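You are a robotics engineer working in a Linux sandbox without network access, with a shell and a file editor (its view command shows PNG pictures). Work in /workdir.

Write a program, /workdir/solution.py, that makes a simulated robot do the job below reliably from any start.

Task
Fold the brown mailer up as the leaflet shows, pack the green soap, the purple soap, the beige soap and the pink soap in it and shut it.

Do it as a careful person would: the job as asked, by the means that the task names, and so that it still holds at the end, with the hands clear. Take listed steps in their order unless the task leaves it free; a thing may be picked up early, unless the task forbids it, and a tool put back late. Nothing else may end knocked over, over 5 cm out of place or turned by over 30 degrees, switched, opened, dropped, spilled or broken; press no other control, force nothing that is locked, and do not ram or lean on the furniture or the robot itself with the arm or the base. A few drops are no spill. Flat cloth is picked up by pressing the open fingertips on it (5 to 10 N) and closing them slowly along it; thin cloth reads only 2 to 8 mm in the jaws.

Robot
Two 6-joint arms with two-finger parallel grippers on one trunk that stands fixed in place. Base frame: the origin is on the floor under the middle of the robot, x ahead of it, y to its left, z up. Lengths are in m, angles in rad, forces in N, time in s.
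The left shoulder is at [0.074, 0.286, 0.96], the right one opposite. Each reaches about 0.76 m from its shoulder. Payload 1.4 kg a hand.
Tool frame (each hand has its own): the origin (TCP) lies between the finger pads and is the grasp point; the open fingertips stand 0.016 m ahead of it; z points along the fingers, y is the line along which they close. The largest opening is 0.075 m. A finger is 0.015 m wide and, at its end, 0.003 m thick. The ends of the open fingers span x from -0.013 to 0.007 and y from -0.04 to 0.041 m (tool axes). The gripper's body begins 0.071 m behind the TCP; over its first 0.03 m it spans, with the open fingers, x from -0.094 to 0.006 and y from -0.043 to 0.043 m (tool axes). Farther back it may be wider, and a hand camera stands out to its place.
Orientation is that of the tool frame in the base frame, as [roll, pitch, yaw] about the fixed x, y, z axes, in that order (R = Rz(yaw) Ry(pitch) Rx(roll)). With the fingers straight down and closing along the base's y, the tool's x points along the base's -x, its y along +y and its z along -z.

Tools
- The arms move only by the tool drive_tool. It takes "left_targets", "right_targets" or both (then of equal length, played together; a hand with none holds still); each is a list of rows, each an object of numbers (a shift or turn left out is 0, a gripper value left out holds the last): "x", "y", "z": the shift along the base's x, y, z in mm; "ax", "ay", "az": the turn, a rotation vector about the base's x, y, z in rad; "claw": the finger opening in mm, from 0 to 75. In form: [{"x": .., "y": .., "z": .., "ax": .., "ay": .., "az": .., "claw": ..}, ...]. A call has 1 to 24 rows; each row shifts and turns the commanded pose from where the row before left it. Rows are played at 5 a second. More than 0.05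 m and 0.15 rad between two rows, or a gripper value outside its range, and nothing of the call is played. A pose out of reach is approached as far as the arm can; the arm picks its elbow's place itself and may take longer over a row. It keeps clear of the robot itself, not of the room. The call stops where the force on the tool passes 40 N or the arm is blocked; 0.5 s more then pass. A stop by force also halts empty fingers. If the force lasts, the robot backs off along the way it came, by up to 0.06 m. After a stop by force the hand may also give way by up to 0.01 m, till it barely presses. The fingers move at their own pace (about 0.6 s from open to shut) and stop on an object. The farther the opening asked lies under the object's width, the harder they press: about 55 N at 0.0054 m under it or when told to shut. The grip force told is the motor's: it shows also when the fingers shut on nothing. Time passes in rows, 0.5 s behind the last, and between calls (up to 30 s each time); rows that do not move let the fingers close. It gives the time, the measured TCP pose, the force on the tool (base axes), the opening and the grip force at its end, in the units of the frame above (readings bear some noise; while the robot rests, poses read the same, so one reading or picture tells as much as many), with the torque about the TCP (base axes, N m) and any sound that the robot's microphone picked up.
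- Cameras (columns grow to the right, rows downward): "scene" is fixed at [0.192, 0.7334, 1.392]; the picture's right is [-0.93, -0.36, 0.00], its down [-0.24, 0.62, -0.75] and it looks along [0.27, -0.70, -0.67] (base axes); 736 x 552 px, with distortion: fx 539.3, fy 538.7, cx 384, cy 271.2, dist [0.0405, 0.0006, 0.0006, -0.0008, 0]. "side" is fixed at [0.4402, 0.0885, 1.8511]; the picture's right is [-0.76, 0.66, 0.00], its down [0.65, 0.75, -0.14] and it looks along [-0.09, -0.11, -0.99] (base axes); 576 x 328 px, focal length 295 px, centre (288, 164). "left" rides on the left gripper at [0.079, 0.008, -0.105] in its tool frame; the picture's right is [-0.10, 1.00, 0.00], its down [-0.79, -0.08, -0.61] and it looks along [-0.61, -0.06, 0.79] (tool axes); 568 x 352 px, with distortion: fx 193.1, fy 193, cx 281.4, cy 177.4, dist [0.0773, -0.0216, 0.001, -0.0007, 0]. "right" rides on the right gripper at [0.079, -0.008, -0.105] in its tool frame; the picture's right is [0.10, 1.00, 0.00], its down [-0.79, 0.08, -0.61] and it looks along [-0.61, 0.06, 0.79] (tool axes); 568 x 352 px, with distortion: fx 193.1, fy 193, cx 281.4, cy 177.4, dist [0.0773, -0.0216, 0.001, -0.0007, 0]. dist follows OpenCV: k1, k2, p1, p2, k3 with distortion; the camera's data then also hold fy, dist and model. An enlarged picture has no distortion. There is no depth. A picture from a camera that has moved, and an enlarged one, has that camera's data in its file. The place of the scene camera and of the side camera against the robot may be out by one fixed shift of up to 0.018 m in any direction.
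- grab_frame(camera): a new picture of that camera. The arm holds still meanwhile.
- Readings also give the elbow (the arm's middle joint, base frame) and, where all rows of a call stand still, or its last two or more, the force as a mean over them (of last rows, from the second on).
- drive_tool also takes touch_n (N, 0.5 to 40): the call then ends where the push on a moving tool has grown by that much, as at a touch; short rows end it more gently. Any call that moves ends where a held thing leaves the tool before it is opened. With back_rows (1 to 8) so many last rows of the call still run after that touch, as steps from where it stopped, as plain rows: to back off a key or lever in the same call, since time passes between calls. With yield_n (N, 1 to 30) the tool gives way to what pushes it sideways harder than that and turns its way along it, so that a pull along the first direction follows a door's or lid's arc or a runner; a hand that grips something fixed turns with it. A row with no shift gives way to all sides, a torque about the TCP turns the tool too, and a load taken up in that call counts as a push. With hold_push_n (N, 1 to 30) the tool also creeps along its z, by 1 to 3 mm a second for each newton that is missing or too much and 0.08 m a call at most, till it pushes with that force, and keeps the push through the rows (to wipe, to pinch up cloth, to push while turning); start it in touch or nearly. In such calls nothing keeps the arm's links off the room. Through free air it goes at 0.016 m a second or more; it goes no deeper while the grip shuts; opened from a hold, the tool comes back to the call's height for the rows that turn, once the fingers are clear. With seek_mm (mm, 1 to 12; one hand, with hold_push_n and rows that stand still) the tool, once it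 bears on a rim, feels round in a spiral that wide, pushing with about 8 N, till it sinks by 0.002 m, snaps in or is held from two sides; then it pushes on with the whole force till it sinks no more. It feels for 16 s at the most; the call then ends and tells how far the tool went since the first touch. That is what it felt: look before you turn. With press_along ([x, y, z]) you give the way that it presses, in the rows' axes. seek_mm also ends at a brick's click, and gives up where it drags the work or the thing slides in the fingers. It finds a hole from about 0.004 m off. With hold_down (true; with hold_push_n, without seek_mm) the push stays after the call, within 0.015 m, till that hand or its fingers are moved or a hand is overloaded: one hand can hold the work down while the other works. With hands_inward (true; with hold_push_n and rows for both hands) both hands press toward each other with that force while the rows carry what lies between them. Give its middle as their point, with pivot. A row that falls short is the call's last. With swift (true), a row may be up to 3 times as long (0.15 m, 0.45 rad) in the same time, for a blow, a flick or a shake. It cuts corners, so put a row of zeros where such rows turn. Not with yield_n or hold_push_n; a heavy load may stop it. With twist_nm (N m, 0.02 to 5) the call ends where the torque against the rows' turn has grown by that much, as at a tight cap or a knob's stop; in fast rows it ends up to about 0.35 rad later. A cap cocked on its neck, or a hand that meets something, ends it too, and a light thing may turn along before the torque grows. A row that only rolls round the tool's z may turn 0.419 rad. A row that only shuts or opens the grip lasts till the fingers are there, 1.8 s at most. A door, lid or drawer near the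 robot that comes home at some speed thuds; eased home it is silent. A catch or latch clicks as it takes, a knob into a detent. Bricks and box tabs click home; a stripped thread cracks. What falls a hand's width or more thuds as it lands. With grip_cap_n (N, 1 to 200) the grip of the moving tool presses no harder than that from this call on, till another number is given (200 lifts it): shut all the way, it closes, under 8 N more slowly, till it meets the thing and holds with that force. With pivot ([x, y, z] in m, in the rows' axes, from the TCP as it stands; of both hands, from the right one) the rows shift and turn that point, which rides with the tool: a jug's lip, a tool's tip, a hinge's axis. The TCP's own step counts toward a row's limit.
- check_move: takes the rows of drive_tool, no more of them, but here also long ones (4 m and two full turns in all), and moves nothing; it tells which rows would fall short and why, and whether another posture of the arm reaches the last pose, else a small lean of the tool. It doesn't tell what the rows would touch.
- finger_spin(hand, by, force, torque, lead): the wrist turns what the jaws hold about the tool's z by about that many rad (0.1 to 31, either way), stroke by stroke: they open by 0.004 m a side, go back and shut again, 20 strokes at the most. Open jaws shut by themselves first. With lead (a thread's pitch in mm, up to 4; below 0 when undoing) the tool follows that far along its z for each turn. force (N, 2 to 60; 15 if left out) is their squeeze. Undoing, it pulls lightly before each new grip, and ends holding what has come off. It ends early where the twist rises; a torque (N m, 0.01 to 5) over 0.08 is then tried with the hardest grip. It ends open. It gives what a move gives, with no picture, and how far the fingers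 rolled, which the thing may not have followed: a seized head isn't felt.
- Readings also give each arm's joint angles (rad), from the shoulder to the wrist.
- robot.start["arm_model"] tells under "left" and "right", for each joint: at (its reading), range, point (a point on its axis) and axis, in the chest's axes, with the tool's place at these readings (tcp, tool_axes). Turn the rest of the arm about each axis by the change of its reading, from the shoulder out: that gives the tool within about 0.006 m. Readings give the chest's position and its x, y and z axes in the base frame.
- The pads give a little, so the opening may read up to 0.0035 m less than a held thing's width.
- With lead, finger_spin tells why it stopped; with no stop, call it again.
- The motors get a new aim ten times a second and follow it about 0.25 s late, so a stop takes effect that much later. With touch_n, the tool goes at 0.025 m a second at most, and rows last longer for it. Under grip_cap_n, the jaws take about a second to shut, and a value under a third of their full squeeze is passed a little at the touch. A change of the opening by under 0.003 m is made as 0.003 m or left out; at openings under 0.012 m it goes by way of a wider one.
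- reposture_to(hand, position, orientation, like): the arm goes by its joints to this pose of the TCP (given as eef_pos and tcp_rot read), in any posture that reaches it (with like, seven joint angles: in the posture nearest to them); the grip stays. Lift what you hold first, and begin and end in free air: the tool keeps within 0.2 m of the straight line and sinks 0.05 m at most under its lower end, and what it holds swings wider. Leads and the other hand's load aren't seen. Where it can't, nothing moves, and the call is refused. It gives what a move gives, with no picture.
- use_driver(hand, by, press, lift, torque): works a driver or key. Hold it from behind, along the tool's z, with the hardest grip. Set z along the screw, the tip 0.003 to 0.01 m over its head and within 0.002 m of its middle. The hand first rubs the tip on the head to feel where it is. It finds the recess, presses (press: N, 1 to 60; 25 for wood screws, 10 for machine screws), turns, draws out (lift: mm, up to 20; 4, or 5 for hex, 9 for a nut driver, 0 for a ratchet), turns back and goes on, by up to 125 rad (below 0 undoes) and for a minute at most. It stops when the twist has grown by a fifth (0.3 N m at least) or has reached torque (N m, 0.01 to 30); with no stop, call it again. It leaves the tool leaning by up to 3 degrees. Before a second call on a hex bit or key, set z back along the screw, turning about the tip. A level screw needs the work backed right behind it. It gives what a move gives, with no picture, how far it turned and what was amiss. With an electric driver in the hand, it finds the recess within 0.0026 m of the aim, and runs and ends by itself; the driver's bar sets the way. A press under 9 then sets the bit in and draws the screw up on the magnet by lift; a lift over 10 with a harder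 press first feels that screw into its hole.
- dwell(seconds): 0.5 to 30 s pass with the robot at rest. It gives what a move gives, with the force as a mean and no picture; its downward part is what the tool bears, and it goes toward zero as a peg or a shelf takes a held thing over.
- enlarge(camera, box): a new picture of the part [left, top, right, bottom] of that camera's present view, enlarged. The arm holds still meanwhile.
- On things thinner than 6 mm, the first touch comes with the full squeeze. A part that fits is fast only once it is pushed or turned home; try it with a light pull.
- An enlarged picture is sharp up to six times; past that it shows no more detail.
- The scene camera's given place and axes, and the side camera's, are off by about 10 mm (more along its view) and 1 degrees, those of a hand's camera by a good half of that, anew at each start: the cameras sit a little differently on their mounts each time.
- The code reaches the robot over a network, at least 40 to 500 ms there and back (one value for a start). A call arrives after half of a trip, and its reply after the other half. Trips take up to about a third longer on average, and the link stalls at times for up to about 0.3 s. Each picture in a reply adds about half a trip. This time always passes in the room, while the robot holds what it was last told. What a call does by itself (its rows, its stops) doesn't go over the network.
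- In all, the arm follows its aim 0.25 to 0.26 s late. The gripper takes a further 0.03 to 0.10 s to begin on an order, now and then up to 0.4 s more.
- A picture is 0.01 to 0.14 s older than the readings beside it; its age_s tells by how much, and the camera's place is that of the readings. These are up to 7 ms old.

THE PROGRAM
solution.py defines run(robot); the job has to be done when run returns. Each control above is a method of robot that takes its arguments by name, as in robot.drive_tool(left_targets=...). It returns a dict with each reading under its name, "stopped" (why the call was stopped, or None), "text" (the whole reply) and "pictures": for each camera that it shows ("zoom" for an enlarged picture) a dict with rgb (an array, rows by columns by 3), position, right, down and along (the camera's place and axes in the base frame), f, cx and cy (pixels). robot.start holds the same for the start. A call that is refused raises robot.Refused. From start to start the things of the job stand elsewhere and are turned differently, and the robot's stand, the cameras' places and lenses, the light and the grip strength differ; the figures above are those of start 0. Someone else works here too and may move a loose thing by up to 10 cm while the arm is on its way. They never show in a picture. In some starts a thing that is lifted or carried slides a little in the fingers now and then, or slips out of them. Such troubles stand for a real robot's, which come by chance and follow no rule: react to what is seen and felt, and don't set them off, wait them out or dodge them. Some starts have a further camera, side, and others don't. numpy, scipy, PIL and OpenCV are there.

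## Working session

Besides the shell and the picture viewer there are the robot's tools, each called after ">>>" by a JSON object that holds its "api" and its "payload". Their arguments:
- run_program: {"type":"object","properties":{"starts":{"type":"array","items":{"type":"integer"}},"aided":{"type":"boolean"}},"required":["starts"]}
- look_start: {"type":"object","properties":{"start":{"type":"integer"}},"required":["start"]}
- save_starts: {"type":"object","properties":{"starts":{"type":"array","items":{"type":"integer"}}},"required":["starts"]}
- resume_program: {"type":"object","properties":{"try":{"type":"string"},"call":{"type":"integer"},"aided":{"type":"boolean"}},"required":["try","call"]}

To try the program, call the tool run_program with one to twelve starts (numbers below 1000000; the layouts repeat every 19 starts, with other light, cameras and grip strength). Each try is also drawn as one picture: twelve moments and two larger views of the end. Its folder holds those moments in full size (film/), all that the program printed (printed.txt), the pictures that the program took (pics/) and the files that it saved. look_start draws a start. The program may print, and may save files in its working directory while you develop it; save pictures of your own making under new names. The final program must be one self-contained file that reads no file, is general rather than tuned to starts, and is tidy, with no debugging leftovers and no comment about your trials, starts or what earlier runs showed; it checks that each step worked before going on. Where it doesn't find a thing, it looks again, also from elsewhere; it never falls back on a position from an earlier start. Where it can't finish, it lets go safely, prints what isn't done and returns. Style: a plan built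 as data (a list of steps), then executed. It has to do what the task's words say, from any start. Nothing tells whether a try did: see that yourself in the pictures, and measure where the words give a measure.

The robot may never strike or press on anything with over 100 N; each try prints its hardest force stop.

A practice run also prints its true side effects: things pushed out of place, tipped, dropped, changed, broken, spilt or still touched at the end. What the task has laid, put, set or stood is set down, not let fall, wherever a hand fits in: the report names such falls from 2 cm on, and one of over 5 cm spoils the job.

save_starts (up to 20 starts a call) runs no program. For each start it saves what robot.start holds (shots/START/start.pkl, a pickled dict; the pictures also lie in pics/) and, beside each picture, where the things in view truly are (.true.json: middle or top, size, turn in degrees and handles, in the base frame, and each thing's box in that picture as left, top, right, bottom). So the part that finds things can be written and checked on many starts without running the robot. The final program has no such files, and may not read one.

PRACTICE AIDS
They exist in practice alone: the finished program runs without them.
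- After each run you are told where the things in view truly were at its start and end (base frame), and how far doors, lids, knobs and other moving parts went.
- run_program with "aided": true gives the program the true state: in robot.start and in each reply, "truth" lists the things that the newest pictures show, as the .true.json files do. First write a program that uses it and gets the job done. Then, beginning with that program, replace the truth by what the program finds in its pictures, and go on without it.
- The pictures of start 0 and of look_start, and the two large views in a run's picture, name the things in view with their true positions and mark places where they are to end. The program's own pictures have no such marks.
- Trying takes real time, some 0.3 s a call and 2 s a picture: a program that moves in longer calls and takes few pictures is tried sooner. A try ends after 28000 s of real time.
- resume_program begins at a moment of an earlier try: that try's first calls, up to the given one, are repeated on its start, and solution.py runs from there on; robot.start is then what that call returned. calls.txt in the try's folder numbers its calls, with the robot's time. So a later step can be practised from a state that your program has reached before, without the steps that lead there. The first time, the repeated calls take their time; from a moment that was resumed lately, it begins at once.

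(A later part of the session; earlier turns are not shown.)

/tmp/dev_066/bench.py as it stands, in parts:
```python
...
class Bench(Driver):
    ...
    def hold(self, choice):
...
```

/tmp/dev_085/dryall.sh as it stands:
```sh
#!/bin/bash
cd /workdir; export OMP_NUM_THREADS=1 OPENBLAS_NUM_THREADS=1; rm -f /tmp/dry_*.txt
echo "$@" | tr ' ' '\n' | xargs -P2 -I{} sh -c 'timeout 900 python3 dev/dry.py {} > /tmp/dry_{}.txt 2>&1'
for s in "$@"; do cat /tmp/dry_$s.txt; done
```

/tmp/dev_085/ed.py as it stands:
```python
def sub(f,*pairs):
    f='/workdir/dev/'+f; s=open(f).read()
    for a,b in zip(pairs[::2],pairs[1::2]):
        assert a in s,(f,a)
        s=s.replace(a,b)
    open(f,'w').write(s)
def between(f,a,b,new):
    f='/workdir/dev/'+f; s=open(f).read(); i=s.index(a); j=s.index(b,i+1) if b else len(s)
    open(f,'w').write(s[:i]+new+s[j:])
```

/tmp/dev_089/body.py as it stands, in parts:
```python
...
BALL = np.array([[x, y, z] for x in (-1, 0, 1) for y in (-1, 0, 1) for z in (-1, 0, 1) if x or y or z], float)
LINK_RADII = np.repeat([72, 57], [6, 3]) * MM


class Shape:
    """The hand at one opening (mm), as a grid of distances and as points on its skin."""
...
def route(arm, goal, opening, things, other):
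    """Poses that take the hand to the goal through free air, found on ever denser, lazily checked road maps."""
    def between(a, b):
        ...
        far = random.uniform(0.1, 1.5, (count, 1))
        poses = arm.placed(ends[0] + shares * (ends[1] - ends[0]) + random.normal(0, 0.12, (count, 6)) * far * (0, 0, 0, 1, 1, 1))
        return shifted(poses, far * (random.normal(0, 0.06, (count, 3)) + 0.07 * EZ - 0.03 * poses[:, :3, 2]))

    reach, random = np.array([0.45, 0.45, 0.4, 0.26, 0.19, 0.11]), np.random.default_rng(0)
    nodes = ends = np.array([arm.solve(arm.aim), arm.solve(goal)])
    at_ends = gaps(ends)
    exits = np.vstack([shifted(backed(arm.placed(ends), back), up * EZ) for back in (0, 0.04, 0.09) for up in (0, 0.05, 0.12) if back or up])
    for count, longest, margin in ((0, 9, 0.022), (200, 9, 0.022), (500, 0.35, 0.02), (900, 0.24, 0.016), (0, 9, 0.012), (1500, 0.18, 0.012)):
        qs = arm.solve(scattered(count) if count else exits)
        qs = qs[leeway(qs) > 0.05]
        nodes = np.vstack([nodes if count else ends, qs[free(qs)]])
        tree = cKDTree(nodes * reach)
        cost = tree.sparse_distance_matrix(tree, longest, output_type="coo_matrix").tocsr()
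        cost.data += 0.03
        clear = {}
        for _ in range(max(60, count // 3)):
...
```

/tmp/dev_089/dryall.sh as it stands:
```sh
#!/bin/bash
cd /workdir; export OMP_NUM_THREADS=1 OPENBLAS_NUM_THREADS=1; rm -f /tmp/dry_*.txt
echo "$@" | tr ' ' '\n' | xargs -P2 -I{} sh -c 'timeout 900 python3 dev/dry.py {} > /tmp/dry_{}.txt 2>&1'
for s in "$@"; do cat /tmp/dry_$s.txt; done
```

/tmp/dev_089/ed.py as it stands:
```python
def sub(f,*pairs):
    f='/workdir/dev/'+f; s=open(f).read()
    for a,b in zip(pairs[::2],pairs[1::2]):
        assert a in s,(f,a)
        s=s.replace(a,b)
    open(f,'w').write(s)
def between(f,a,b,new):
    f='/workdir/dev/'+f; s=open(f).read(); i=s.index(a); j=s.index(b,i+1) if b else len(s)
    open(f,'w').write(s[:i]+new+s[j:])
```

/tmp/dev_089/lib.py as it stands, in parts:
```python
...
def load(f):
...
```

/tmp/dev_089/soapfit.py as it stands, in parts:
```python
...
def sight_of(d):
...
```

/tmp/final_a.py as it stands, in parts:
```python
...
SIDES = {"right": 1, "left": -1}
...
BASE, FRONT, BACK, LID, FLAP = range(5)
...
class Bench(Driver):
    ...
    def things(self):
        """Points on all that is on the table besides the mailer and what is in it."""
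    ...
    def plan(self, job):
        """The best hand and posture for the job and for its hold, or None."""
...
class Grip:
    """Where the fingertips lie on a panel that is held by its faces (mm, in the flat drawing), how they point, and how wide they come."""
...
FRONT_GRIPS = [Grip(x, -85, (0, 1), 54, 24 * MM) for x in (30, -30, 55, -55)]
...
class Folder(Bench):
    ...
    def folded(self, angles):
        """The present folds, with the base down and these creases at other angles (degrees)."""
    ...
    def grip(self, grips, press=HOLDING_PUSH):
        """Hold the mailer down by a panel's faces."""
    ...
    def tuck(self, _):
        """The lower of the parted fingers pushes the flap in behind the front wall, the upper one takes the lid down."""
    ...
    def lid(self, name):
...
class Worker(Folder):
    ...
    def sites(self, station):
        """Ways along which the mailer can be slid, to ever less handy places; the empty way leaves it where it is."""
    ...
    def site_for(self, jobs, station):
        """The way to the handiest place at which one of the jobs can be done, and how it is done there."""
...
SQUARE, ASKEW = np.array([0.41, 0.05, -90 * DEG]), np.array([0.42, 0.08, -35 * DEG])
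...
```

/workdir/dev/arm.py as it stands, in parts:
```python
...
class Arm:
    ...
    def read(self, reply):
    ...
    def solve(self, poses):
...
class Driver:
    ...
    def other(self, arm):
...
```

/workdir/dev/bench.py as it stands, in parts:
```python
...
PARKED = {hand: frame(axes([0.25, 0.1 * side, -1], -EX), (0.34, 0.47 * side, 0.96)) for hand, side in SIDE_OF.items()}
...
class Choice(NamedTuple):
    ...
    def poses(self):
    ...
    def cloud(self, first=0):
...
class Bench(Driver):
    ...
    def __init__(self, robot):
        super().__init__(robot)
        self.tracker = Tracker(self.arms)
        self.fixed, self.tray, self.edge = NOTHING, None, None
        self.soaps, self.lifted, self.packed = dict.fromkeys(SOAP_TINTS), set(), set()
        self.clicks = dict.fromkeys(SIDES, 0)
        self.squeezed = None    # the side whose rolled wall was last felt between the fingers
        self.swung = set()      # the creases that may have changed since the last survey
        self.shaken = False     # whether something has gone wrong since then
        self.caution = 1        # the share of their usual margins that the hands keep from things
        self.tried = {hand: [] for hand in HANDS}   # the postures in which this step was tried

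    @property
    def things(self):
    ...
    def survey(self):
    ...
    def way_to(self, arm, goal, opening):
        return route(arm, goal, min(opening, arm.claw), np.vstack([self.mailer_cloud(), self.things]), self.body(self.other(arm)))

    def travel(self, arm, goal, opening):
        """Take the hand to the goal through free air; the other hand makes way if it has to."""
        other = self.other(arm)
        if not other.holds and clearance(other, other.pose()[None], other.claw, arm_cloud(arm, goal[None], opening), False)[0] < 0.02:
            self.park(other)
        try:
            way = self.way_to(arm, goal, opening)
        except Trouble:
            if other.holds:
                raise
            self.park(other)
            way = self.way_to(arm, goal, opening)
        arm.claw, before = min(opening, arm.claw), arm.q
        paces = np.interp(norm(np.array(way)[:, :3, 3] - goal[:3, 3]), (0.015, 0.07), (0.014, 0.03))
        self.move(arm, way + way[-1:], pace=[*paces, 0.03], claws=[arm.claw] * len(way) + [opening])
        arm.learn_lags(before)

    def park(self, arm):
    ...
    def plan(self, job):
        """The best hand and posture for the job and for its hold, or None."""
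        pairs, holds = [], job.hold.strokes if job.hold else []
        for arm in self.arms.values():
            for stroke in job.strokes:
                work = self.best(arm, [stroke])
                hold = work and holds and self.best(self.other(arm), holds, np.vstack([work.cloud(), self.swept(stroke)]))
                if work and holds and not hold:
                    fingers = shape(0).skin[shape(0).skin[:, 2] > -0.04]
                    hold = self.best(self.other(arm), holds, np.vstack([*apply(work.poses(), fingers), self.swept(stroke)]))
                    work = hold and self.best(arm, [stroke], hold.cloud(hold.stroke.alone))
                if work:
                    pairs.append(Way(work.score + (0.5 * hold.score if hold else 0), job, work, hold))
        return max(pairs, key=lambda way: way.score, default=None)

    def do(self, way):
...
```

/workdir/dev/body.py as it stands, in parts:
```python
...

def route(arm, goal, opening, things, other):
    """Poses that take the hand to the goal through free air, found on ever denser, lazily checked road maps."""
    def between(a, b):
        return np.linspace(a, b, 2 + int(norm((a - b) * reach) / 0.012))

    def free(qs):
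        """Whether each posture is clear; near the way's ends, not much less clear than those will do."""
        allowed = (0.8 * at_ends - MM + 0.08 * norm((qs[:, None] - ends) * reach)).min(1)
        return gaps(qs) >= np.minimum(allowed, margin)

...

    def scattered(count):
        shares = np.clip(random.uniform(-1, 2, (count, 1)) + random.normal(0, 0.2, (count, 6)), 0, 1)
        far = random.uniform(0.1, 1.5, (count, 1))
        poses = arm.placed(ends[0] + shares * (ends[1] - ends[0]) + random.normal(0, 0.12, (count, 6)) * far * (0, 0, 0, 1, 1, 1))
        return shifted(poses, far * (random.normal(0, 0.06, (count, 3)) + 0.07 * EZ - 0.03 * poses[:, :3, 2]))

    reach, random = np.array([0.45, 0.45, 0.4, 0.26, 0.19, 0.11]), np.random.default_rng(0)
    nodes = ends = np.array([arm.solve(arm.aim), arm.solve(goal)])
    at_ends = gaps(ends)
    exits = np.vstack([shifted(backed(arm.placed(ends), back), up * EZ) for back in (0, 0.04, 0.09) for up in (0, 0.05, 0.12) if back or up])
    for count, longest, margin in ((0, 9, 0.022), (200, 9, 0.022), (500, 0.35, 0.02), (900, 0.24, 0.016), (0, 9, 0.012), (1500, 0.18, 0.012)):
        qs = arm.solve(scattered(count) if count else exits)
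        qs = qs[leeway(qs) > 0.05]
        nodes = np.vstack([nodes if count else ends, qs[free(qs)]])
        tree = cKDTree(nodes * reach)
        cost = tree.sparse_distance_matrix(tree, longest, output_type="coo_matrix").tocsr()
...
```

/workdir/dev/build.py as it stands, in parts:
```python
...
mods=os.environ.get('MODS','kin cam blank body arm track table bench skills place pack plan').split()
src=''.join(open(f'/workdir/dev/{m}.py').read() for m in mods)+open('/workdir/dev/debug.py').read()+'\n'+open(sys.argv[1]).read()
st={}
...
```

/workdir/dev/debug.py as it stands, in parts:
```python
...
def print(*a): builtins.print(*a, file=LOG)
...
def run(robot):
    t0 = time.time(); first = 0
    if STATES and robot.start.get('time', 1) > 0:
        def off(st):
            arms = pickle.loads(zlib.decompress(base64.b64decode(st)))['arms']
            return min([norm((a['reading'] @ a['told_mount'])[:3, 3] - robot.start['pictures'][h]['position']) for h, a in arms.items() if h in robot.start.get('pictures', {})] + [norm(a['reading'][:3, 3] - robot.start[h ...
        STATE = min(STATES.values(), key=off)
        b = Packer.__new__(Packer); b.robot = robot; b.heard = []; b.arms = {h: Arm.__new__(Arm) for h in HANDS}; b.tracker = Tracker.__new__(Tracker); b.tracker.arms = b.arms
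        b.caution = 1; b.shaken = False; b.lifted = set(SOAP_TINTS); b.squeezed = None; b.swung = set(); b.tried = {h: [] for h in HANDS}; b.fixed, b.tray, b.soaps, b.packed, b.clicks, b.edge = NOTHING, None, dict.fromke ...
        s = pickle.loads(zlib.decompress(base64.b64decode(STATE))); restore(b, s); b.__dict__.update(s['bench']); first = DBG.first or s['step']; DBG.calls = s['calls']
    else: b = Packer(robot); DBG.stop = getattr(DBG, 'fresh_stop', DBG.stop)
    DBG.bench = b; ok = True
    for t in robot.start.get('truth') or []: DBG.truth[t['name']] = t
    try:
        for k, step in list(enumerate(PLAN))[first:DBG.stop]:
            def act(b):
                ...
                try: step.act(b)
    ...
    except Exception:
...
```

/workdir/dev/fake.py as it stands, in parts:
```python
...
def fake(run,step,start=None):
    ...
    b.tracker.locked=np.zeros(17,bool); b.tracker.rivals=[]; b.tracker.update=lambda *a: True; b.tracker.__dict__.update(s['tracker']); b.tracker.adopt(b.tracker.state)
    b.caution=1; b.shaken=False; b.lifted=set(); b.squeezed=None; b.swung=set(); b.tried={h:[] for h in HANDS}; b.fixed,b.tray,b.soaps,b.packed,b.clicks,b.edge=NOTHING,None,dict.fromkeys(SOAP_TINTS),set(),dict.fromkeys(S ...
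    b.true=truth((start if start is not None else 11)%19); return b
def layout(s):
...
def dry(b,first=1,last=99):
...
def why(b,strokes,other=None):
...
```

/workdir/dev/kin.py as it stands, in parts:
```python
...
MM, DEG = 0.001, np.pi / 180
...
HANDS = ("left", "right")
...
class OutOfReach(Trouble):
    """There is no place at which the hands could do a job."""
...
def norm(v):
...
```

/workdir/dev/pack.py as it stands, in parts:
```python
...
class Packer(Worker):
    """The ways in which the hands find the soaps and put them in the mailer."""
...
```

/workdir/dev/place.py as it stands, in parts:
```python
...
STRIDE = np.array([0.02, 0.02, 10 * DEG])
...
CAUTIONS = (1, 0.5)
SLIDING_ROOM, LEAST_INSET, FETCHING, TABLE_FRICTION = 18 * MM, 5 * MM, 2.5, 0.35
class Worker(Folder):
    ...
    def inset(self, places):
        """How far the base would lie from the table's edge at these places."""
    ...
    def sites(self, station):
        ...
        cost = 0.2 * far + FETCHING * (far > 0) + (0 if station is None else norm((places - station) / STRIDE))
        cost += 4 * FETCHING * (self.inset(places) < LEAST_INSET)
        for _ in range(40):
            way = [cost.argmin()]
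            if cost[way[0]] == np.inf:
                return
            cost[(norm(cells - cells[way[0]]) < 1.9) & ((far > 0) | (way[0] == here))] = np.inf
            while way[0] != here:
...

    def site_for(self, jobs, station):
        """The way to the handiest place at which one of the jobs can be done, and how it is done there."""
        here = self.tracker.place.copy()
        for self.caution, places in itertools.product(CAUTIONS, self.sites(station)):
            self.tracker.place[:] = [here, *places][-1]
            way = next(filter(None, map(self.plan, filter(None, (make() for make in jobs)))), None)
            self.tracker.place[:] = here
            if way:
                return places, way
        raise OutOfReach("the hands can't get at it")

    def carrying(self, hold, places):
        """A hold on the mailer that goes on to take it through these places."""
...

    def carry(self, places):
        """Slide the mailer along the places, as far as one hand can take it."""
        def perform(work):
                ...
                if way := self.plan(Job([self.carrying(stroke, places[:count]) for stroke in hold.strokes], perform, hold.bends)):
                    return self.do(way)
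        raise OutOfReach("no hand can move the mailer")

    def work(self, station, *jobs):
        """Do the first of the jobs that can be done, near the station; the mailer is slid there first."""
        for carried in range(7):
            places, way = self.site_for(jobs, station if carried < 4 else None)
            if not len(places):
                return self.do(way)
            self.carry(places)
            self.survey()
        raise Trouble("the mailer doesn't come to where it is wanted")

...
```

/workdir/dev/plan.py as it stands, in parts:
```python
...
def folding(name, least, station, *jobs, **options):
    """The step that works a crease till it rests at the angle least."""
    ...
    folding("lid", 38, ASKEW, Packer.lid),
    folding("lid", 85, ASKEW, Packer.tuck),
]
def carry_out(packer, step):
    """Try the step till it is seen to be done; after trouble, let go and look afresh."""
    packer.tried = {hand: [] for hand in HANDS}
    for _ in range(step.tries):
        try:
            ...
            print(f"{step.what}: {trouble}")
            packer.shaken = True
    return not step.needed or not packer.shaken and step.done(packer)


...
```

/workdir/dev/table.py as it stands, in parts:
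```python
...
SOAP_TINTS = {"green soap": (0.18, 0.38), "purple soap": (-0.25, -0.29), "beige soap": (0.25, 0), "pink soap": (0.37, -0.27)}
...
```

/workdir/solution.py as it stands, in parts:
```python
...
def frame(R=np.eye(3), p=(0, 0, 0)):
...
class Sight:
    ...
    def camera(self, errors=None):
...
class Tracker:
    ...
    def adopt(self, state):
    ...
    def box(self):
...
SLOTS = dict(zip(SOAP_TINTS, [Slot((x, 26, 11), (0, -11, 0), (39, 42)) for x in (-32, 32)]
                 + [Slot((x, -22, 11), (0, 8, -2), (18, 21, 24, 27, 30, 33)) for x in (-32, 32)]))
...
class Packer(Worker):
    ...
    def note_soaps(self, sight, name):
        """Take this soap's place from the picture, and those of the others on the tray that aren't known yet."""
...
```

View /workdir/runs/091_start128/film.png

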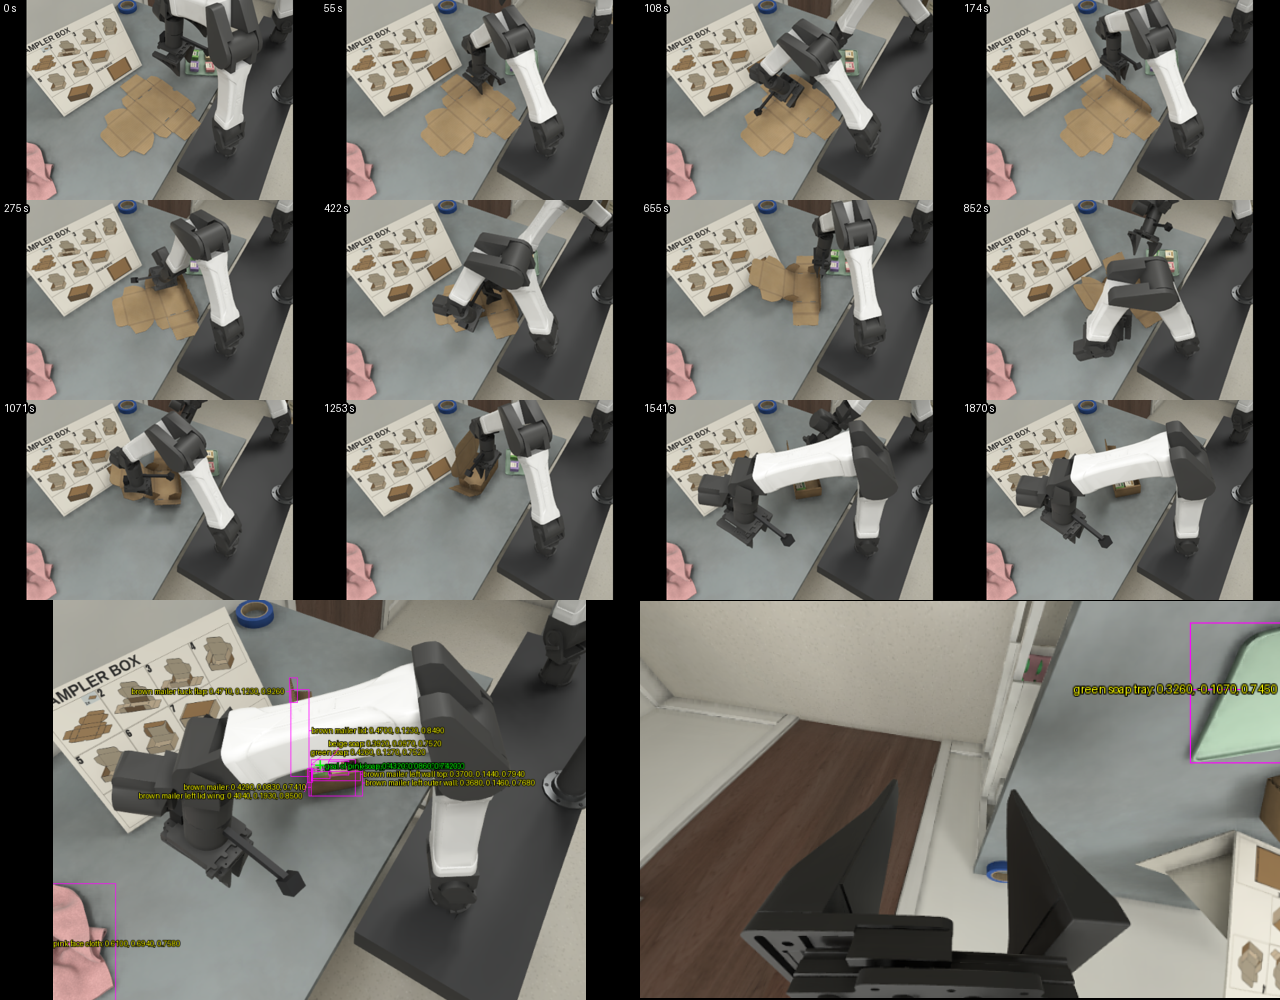

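```bash
cd /workdir && cat > /tmp/t4.py <<'E'
exec(open('/workdir/dev/fake.py').read())
def half(L,place,lid=48.5,flap=58):
    b=layout(L); s=fake('089',36,52); b.tracker.locked[:]=s.tracker.locked; b.tracker.folds[:]=s.folded({'lid':lid,'tuck flap':flap}); b.tracker.place[:]=np.array(place)*[1,1,DEG]
    b.packed=set(SOAP_TINTS); b.soaps={n:np.eye(4) for n in SOAP_TINTS}; b.clicks=dict.fromkeys(SIDES,2); return b
if __name__=='__main__':
    b=half(17,(0.424,0.058,-92)); print(b.tracker.folds/DEG)
    t0=time.time(); places,way=b.site_for([lambda:b.tuck('lid')],ASKEW); print(places*[100,100,1/DEG],b.caution,time.time()-t0)
    for op in (0.024,0.016):
        gs=[Grip(x,-85,(0,1),54,op) for x in (30,-30,55,-55)]
        why(b,b.grip(gs,3).strokes)
    b=half(17,(0.424,0.058,-92),lid=2)
    for k,places in zip(range(14),b.sites(ASKEW)):
        here=b.tracker.place.copy(); b.tracker.place[:]=[here,*places][-1]; b.tracker.folds[LID]=2*DEG
        w=b.plan(b.lid('lid')); b.tracker.folds[LID]=48*DEG; w2=b.plan(b.tuck('lid')); w3=b.plan(b.grip(FRONT_GRIPS,3))
        print(b.tracker.place*[100,100,1/DEG],[x and round(x.score,1) for x in (w,w2,w3)]); b.tracker.place[:]=here
E
python3 /tmp/t4.py
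```

```text
[ 0.  89.5 90.  48.5 58.  89.5 89.5 89.5 83.5 96.2 85.4 89.5 89.5 89.5 83.5 96.2 84.7]
[] 1 1.4068329334259033
[0. 0.] n74 | l reach26 +trunk26 clear0 best0.0 both0 [0. 0.] | r reach21 +trunk21 clear0 best0.0 both0 [0. 0.]
[0. 0.] n74 | l reach46 +trunk46 clear0 best0.0 both0 [0. 0.] | r reach17 +trunk17 clear0 best0.0 both0 [0. 0.]
[0. 0.] n74 | l reach24 +trunk24 clear0 best0.0 both0 [0. 0.] | r reach22 +trunk22 clear0 best0.0 both0 [0. 0.]
[0. 0.] n74 | l reach49 +trunk49 clear0 best0.0 both0 [1. 0.] | r reach15 +trunk15 clear0 best0.0 both0 [0. 0.]
[0. 0.] n74 | l reach26 +trunk26 clear0 best0.0 both0 [0. 0.] | r reach21 +trunk21 clear0 best0.0 both0 [0. 0.]
[0. 0.] n74 | l reach46 +trunk46 clear0 best0.0 both0 [0.3 0. ] | r reach17 +trunk17 clear0 best0.0 both0 [0. 0.]
[0. 0.] n74 | l reach24 +trunk24 clear0 best0.0 both0 [0. 0.] | r reach22 +trunk22 clear0 best0.0 both0 [0. 0.]
[0. 0.] n74 | l reach49 +trunk49 clear0 best0.0 both0 [1. 0.] | r reach15 +trunk15 clear0 best0.0 both0 [0. 0.]
[ 42.4   5.8 -92. ] [np.float64(2.3), np.float64(5.8), None]
[ 46.4   7.8 -42. ] [np.float64(3.7), np.float64(6.1), None]
[ 44.4   7.8 -62. ] [np.float64(3.4), np.float64(6.1), None]
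[ 46.4   7.8 -22. ] [np.float64(3.3), np.float64(6.2), None]
[ 46.4   3.8 -42. ] [np.float64(3.6), np.float64(6.1), None]
[ 46.4  11.8 -42. ] [np.float64(3.7), np.float64(6.1), None]
[ 44.4   3.8 -62. ] [np.float64(3.5), np.float64(6.1), None]
[ 44.4  11.8 -62. ] [np.float64(3.2), np.float64(6.1), None]
[ 46.4   3.8 -22. ] [np.float64(2.6), np.float64(6.2), None]
[ 46.4  11.8 -22. ] [np.float64(3.6), np.float64(6.2), None]
[ 48.4   7.8 -62. ] [np.float64(3.3), np.float64(6.1), None]
[ 42.4   9.8 -82. ] [None, np.float64(6.1), None]
[ 48.4   3.8 -62. ] [np.float64(3.3), np.float64(6.0), None]
[44.4  7.8 -2. ] [None, np.float64(6.2), None]
```

```bash
cd /workdir && for s in 114 115 116 117 118 121 127 129 132; do echo "== $s: $(cut -c1-150 runs/091_start$s/printed.txt | tr '\n' '|')"; done
cat > /tmp/p2.py <<'E'
import sys; sys.path.insert(0,'/workdir/dev')
from ed import *
between('place.py','    def site_for(','    def carrying(','''    def site_for(self, jobs, station):
        """The way to the handiest place at which one of the jobs can be done, and how the mailer is slid along it or, once there, the job is done."""
        here = self.tracker.place.copy()
        for self.caution, places in itertools.product(CAUTIONS, self.sites(station)):
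            self.tracker.place[:] = [here, *places][-1]
            way = next(filter(None, map(self.plan, filter(None, (make() for make in jobs)))), None)
            self.tracker.place[:] = here
            if way := way and (self.carriage(places) if len(places) else way):
                return places, way
        raise OutOfReach("the hands can't get at it")

''')
sub('place.py','''    def carry(self, places):
        """Slide the mailer along the places, as far as one hand can take it."""''','''    def carriage(self, places):
        """How the mailer is slid along the places, as far as one hand can take it, or None."""''',
'''                    return self.do(way)
        raise OutOfReach("no hand can move the mailer")
''','''                    return way
''','''            if not len(places):
                return self.do(way)
            self.carry(places)
            self.survey()
''','''            self.do(way)
            if not len(places):
                return
            self.survey()
''','''        cost += 4 * FETCHING * (self.inset(places) < LEAST_INSET)
        for _ in range(40):
            way = [cost.argmin()]
            if cost[way[0]] == np.inf:
                return
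''','''        troubles = sum(norm((places - place) / STRIDE) < 2 for place in self.troubled)
        cost += 4 * FETCHING * ((self.inset(places) < LEAST_INSET) | (troubles > 1))
        for k in range(41):
            way = [cost.argmin() if k < 40 else here]
            if cost[way[0]] == np.inf:
                return
''')
sub('bench.py','''        self.tried = {hand: [] for hand in HANDS}   # the postures in which this step was tried
''','''        self.tried = {hand: [] for hand in HANDS}   # the postures in which this step was tried
        self.troubled = []      # where the mailer lay when this step went wrong
''','return route(arm, goal, min(opening, arm.claw)','return route(arm, arm.aim, goal, min(opening, arm.claw)',
'''        return max(pairs, key=lambda way: way.score, default=None)
''','''        return next(filter(self.gets_by, sorted(pairs, key=lambda way: -way.score)), None)

    def gets_by(self, way):
        """Whether the working hand finds a way past the holding one."""
        arm, stroke = way.work.arm, way.work.stroke
        with contextlib.suppress(Trouble):
            return not way.hold or route(arm, PARKED[arm.hand], way.work.poses()[0], stroke.openings[0],
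                                         np.vstack([stroke.scenes[0], self.things]), way.hold.cloud(-1))
''')
sub('body.py','def route(arm, goal, opening, things, other):\n    """Poses that take the hand to the goal','def route(arm, start, goal, opening, things, other):\n    """Poses that take the hand from the start to the goal','arm.solve(arm.aim), arm.solve(goal)','arm.solve(start), arm.solve(goal)')
sub('plan.py','''    packer.tried = {hand: [] for hand in HANDS}
''','''    packer.tried, packer.troubled = {hand: [] for hand in HANDS}, []
''','''            packer.shaken = True
''','''            packer.shaken = True
            packer.troubled.append(packer.tracker.place.copy())
''','folding("lid", 85, ASKEW, Packer.tuck)','folding("lid", 85, None, Packer.tuck)')
sub('debug.py','b.caution = 1; b.shaken','b.troubled = []; b.caution = 1; b.shaken')
sub('fake.py','b.caution=1; b.shaken','b.troubled=[]; b.caution=1; b.shaken')
E
python3 /tmp/p2.py
cat > /tmp/t5.py <<'E'
exec(open('/workdir/dev/fake.py').read())
import lib
_r=lib.route
def r(arm,start,*a):
    t0=time.time()
    try: w=_r(arm,start,*a); 
    except Trouble: print(f'[X{arm.hand[0]}{time.time()-t0:.1f}]',end='',file=sys.stderr); raise
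    if time.time()-t0>0.7: print(f'[{arm.hand[0]}{time.time()-t0:.1f}]',end='',file=sys.stderr)
    return w
lib.route=r
for place in ((0.429,0.083,-46),(0.414,0.087,-45),(0.42,0.08,-52),(0.435,0.08,-43)):
    b=fake('089',32,52); b.tracker.place[:]=np.array(place)*[1,1,DEG]; dry(b,20,24)
E
python3 /tmp/t5.py
```

```text
== 114: The mailer is packed and shut.|
== 115: creasing the top of the right wall: the mailer has slid away under the hand|packing the purple soap: stopped in row 1 (right hand): the force on the tool passed its limit at 40 N (the readings are from after the stop); the com|The mailer is packed and shut.|
== 116: The mailer is packed and shut.|
== 117: folding the left outer wall: stopped in row 8 (right hand): the force on the tool passed its limit at 40 N (the readings are from after the stop); the|The mailer is packed and shut.|
== 118: The mailer is packed and shut.|
== 121: The mailer is packed and shut.|
== 127: The mailer is packed and shut.|
== 129: packing the beige soap: the beige soap isn't where it was|The mailer is packed and shut.|
== 132: The mailer is packed and shut.|
20bb !{'no free way for the right hand'} 21T 22S 23t ok
20bb !{'no free way for the right hand'} 21T 22S 23t ok
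20CB 21t 22CS 23t ok
20b 21T 22S 23t ok[r1.3][Xr1.7][r1.3][r1.3][r1.6][r1.5][Xr1.9][r1.6][r2.1][r1.6][l1.2][r1.7][r1.3][r2.0]
```

```bash
cd /workdir && cat > /tmp/p3.py <<'E'
import sys; sys.path.insert(0,'/workdir/dev')
from ed import *
sub('body.py','def route(arm, start, goal, opening, things, other):','def route(arm, start, goal, opening, things, other, maps=ROAD_MAPS):',
'''in ((0, 9, 0.022), (200, 9, 0.022), (500, 0.35, 0.02), (900, 0.24, 0.016), (0, 9, 0.012), (1500, 0.18, 0.012)):''','in maps:',
'''LINK_RADII = np.repeat([72, 57], [6, 3]) * MM
''','''LINK_RADII = np.repeat([72, 57], [6, 3]) * MM
# For each road map: how many postures are scattered on it, its longest leg, and the margin that is kept from things.
ROAD_MAPS = [(0, 9, 0.022), (200, 9, 0.022), (500, 0.35, 0.02), (900, 0.24, 0.016), (0, 9, 0.012), (1500, 0.18, 0.012)]
''')
E
python3 /tmp/p3.py
cat > /tmp/t6.py <<'E'
exec(open('/workdir/dev/fake.py').read())
import lib
_r=lib.route
def r(arm,start,goal,opening,things,other,maps=ROAD_MAPS):
    k=[0]
    def g():
        for m in maps: k[0]+=1; yield m
    planning=start is PARKED[arm.hand]
    try: w=_r(arm,start,goal,opening,things,other,g())
    except Trouble: B.log+='<X>' if planning else '[X]'; raise
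    if k[0]>2: B.log+=f'<{k[0]}>' if planning else f'[{k[0]}]'
    return w
lib.route=r
for s in map(int,sys.argv[1:]):
    print(f'L{s}: ',end=''); B=layout(s); dry(B)
E
export OMP_NUM_THREADS=1 OPENBLAS_NUM_THREADS=1; (timeout 560 python3 /tmp/t6.py 0 2 4 6 8 10 12 14 16 18 > /tmp/a.txt 2>&1 &  timeout 560 python3 /tmp/t6.py 1 3 5 7 9 11 13 15 17 > /tmp/b.txt 2>&1; wait); cat /tmp/a.txt /tmp/b.txt
```

```text
L0: 1PPb 2CCb 3 4PB 5T 6b 7B 8b 9CB[3] 10 11cs 12s 13S 14S 15Ct 16t 17t 18t 19Cb 20B 21t 22C[3]S 23t ok
L2: 1PB 2 3Pb 4PB 5H 6cb 7B 8cb 9CB[3] 10 11s 12s 13S 14S 15Ct 16t 17t 18t 19Cb 20B 21t 22CS 23t ok
L4: 1PPb 2Cb 3 4PB 5T 6b 7B 8Cb[5] 9CB 10 11cs 12s 13S 14S 15t 16t 17t 18t[3] 19b 20B 21t 22CS 23t ok
L6: 1Pb 2 3CPb 4PCB 5T 6Cb 7B 8Cb 9<3>C<3>B[3] 10 11s 12s 13S 14S 15T 16CT[3] 17T 18T 19Cb 20B 21t 22C[3]S 23t ok
L8: 1Pb 2 3CPb 4PB 5cH 6b 7B 8cb[3] 9CB 10 11cs 12s 13S 14S 15Ct 16t 17t 18tt 19Cb 20B 21t 22CS 23t ok
L10: 1Pb 2 3CPb 4PB 5H 6b 7B 8cb 9<3>C<3>B[3] 10 11s 12s 13S 14S 15ct[3] 16t[4] 17t 18t 19Cb 20B 21t 22CS 23t ok
L12: 1PB 2 3Pb 4PB 5cH 6b 7B 8cb 9CB 10 11s 12s 13S 14S 15tct 16tt 17t 18t 19Cb 20B 21t 22C[3]S 23t ok
L14: 1Pb 2 3CPb 4PB 5cT 6Cb 7B 8Cb 9CB[6] 10 11s 12s 13S 14S 15t 16Tt 17t 18T 19b 20CB 21t 22CS 23t ok
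L16: 1Pb 2 3Pb 4PB 5T 6b 7B 8b[3] 9CB 10 11cs 12s 13S 14S 15ct[3] 16t[4] 17t 18t 19Cb 20B 21t 22C[3]S 23t ok
L18: 1Pb 2 3CPb 4PB 5H 6Cb 7B 8cb 9CB 10 11cs 12s 13S 14S 15c[4]t[3] 16t[4] 17C[4]t 18C[4][3]tt 19C[4]b 20B 21t 22CS 23t ok
L1: 1Pb 2 3CPb 4PB 5H 6b 7B 8cb 9CB 10 11cs 12s 13S 14S 15t 16t 17t[4] 18t 19b 20B 21t 22CS 23t ok
L3: 1P<3>b[3] 2 3Pb 4CPB 5CT 6b 7CB 8Cb 9CB 10 11Cs 12s 13S 14S 15t[3] 16t[4] 17Ct 18t 19b 20CB 21t[3] 22C[3]S 23t ok
L5: 1Pb 2 3Pb 4PB 5CH 6b 7B 8Cb 9CB[3] 10 11cs 12s 13S 14S 15t 16t 17t 18t 19b 20B 21t[3] 22C[3]S 23t ok
L7: 1Pb 2CPb 3 4PB 5CT 6Cb 7CB 8Cb[4] 9CB 10 11Cs 12s 13S 14S 15C[3]t[3] 16t[5] 17t 18T 19Cb 20B 21t 22C[3]S 23t ok
L9: 1Pb 2 3CPb 4PB 5H 6b 7B 8b[3] 9cB 10 11s 12s 13S 14S 15Ct 16t 17t 18t 19b 20CB 21t 22C[3]S 23t ok
L11: 1PB 2 3Pb 4PB 5H 6cb 7B 8cb[3] 9CB 10 11cs 12s 13S 14S 15t 16t 17t 18t 19b 20B 21t 22CS 23t ok
L13: 1Pb 2CPb 3 4PB 5CT 6Cb 7B 8b 9B 10 11Cs 12s 13S 14S 15C[3]t[3] 16t[3][3] 17C[4]t 18tt 19Cb 20B 21t[3] 22CS 23t ok
L15: 1PPb 2Cb[3] 3 4PB 5CH 6b 7B 8b[3] 9CB 10 11cs 12s 13S 14S 15t 16t 17t 18t 19b 20B 21t 22S 23t ok
L17: 1Pb[4] 2 3CPb 4PB 5H 6b 7B 8Cb 9CB 10 11s 12s 13S 14S 15ct 16t 17t 18t 19b 20CB 21t 22S 23t ok
```

```bash
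cd /workdir && cat > /tmp/p4.py <<'E'
import sys; sys.path.insert(0,'/workdir/dev')
from ed import *
sub('bench.py','''            if other.holds:
                raise
            self.park(other)
''','''            self.park(arm if other.holds else other)
''','way.hold.cloud(-1))','way.hold.cloud(-1), ROAD_MAPS[:3] if self.caution == 1 else ROAD_MAPS)',
'Whether the working hand finds a way past the holding one.','Whether the working hand finds a way past the holding one; at full caution it has to be an easy one.',
'the other hand makes way if it has to."""','the other hand makes way if it has to and can, else this one goes round."""')
E
python3 /tmp/p4.py; python3 /tmp/t5.py
cat > /tmp/t7.py <<'E'
__name__='x'
exec(open('/tmp/t4.py').read())
for L,place in ((17,(0.424,0.058,-92)),(17,(0.42,0.056,-90)),(14,(0.42,0.08,-40)),(6,(0.44,0.1,-60))):
    b=half(L,place); t0=time.time(); dry(b,23,24); print(time.time()-t0)
E
python3 /tmp/t7.py
```

```text
20b 21T 22S 23t ok
20CB 21t 22CS 23t ok
20CB 21t 22CS 23t ok
20CB 21t 22CS 23t ok
23t ok
1.916560411453247
23t ok
1.2763926982879639
23t ok
0.9839763641357422
23t ok
19.169310569763184[Xr1.2][r1.4][r1.4][r1.5][Xr1.2][Xr1.3][r3.7][l1.4][l1.1][Xr1.4][Xr1.3][r3.7][l1.2]
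```

```bash
cd /workdir && python3 dev/final.py && cp solution.py /tmp/final_b.py && export OMP_NUM_THREADS=1 OPENBLAS_NUM_THREADS=1 && dev/dryall.sh 6 14 17 3 && cat > /tmp/t8.py <<'E'
import sys; sys.argv=['x','beige']
__name__='x'
exec(open('/workdir/dev/soapfit.py').read())
# note_soaps on real pictures, with the soap just let go in its slot
for run in ('089_start52','089_start60'):
  for f in sorted(glob.glob(f'/workdir/runs/{run}/c*.pkl')):
    d=pickle.load(open(f,'rb')); tr={x['name']:x for x in d['truth'] or []}
    a=d['state']['arms'][d['hand']]
    if a.get('card_tint') is None or a.get('load') or not d['state']['tracker'].get('locked',np.zeros(1)).sum()>10 or 'beige soap' not in tr: continue
    d['pic']['rgb']=cv2.imdecode(d['rgb'],1); s=sight_of(d)
    if abs(s.camera()[2,2])<0.85 or d['state']['tracker']['state'][37+LID]>0.3: continue
    b=fake('089',26,int(run[-2:])); b.tracker.adopt(d['state']['tracker']['state']); b.packed={'green soap','purple soap'}; b.lifted=set(SOAP_TINTS)
    b.soaps['beige soap']=b.tracker.box()@frame(p=np.array(SLOTS['beige soap'].place)*MM)
    Packer.note_soaps(b,s,'beige soap'); p=b.soaps['beige soap']
    print(f[-14:-4],'beige soap' in b.packed, None if p is None else p[:3,3]/MM, np.array(tr['beige soap']['centre'])/MM)
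E
python3 /tmp/t8.py
```

```text
unused ['_', 'data', 'run']
2405 lines; longest 157
L6: 1Pb 2 3CPb 4PCB 5T 6Cb 7B 8Cb 9CB 10 11s 12s 13S 14S 15T 16CT 17T 18T 19Cb 20B 21t 22CS 23t ok
L14: 1Pb 2 3CPb 4PB 5cT 6Cb 7B 8Cb 9CB 10 11s 12s 13S 14S 15t 16Tt 17t 18T 19b 20CB 21t 22CS 23t ok
L17: 1Pb 2 3CPb 4PB 5H 6b 7B 8Cb 9CB 10 11s 12s 13S 14S 15ct 16t 17t 18t 19b 20CB 21t 22S 23t ok
L3: 1Pb 2 3Pb 4CPB 5CT 6b 7CB 8Cb 9CB 10 11Cs 12s 13S 14S 15t 16t 17Ct 18t 19b 20CB 21t 22CS 23t ok
0732_right False [ 308.2 -157.5  754. ] [ 311. -158.  754.]
c0748_left False None [ 311. -158.  754.]
0749_right False None [ 311. -158.  754.]
c0774_left True [390.2 133.8 754.7] [ 311. -158.  754.]
0797_right False None [ 311. -158.  754.]
0825_right False None [ 311. -158.  754.]
c0848_left True [375.6 121.9 750.7] [ 380. -186.  758.]
c0859_left True [378.3 123.6 750.1] [ 379. -196.  756.]
c0869_left True [379.8 124.5 750.9] [ 377. -200.  756.]
0881_right False [ 384.3 -221.6  754. ] [ 387. -223.  750.]
0900_right True [370.1  88.7 752.3] [369.  90. 752.]
0927_right True [374.7  92.9 752. ] [367.  93. 752.]
c0965_left True [375.1  93.8 752. ] [368.  92. 752.]
0966_right True [375.1  93.8 752. ] [368.  92. 752.]
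c0980_left True [376.2  93.6 752. ] [368.  92. 752.]
0981_right True [376.2  93.6 752. ] [368.  92. 752.]
c1023_left True [375.6  93.4 752. ] [368.  92. 752.]
1024_right True [375.6  93.4 752. ] [368.  92. 752.]
c1047_left True [375.7  93.1 752. ] [381.  97. 752.]
1048_right True [375.7  93.1 752. ] [381.  97. 752.]
c1052_left False None [381.  97. 752.]
c0886_left False [ 464.5 -155.   754. ] [ 454. -152.  754.]
c0902_left False None [ 454. -152.  754.]
c0925_left False None [ 454. -152.  754.]
c0947_left False None [ 454. -152.  754.]
0971_right True [376.  136.8 752. ] [368. 140. 752.]
c0975_left True [376.3 135.7 752. ] [368. 140. 752.]
c0977_left True [373.8 132.6 752. ] [368. 140. 752.]
c0979_left True [375.3 135.5 752. ] [368. 140. 752.]
0981_right False None [368. 140. 752.]
c1007_left True [373.5 138.  752. ] [368. 141. 752.]
c1046_left True [374.6 135.2 752. ] [377. 147. 752.]
c1063_left True [370.6 154.3 752. ] [364. 161. 752.]
1066_right True [369.8 155.1 752. ] [364. 161. 752.]
c1074_left True [372.2 155.9 752. ] [364. 161. 753.]
c1098_left True [370.9 155.9 752. ] [364. 161. 752.]
c1122_left True [369.5 155.3 752. ] [365. 164. 752.]
c1127_left False None [365. 164. 752.]
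```

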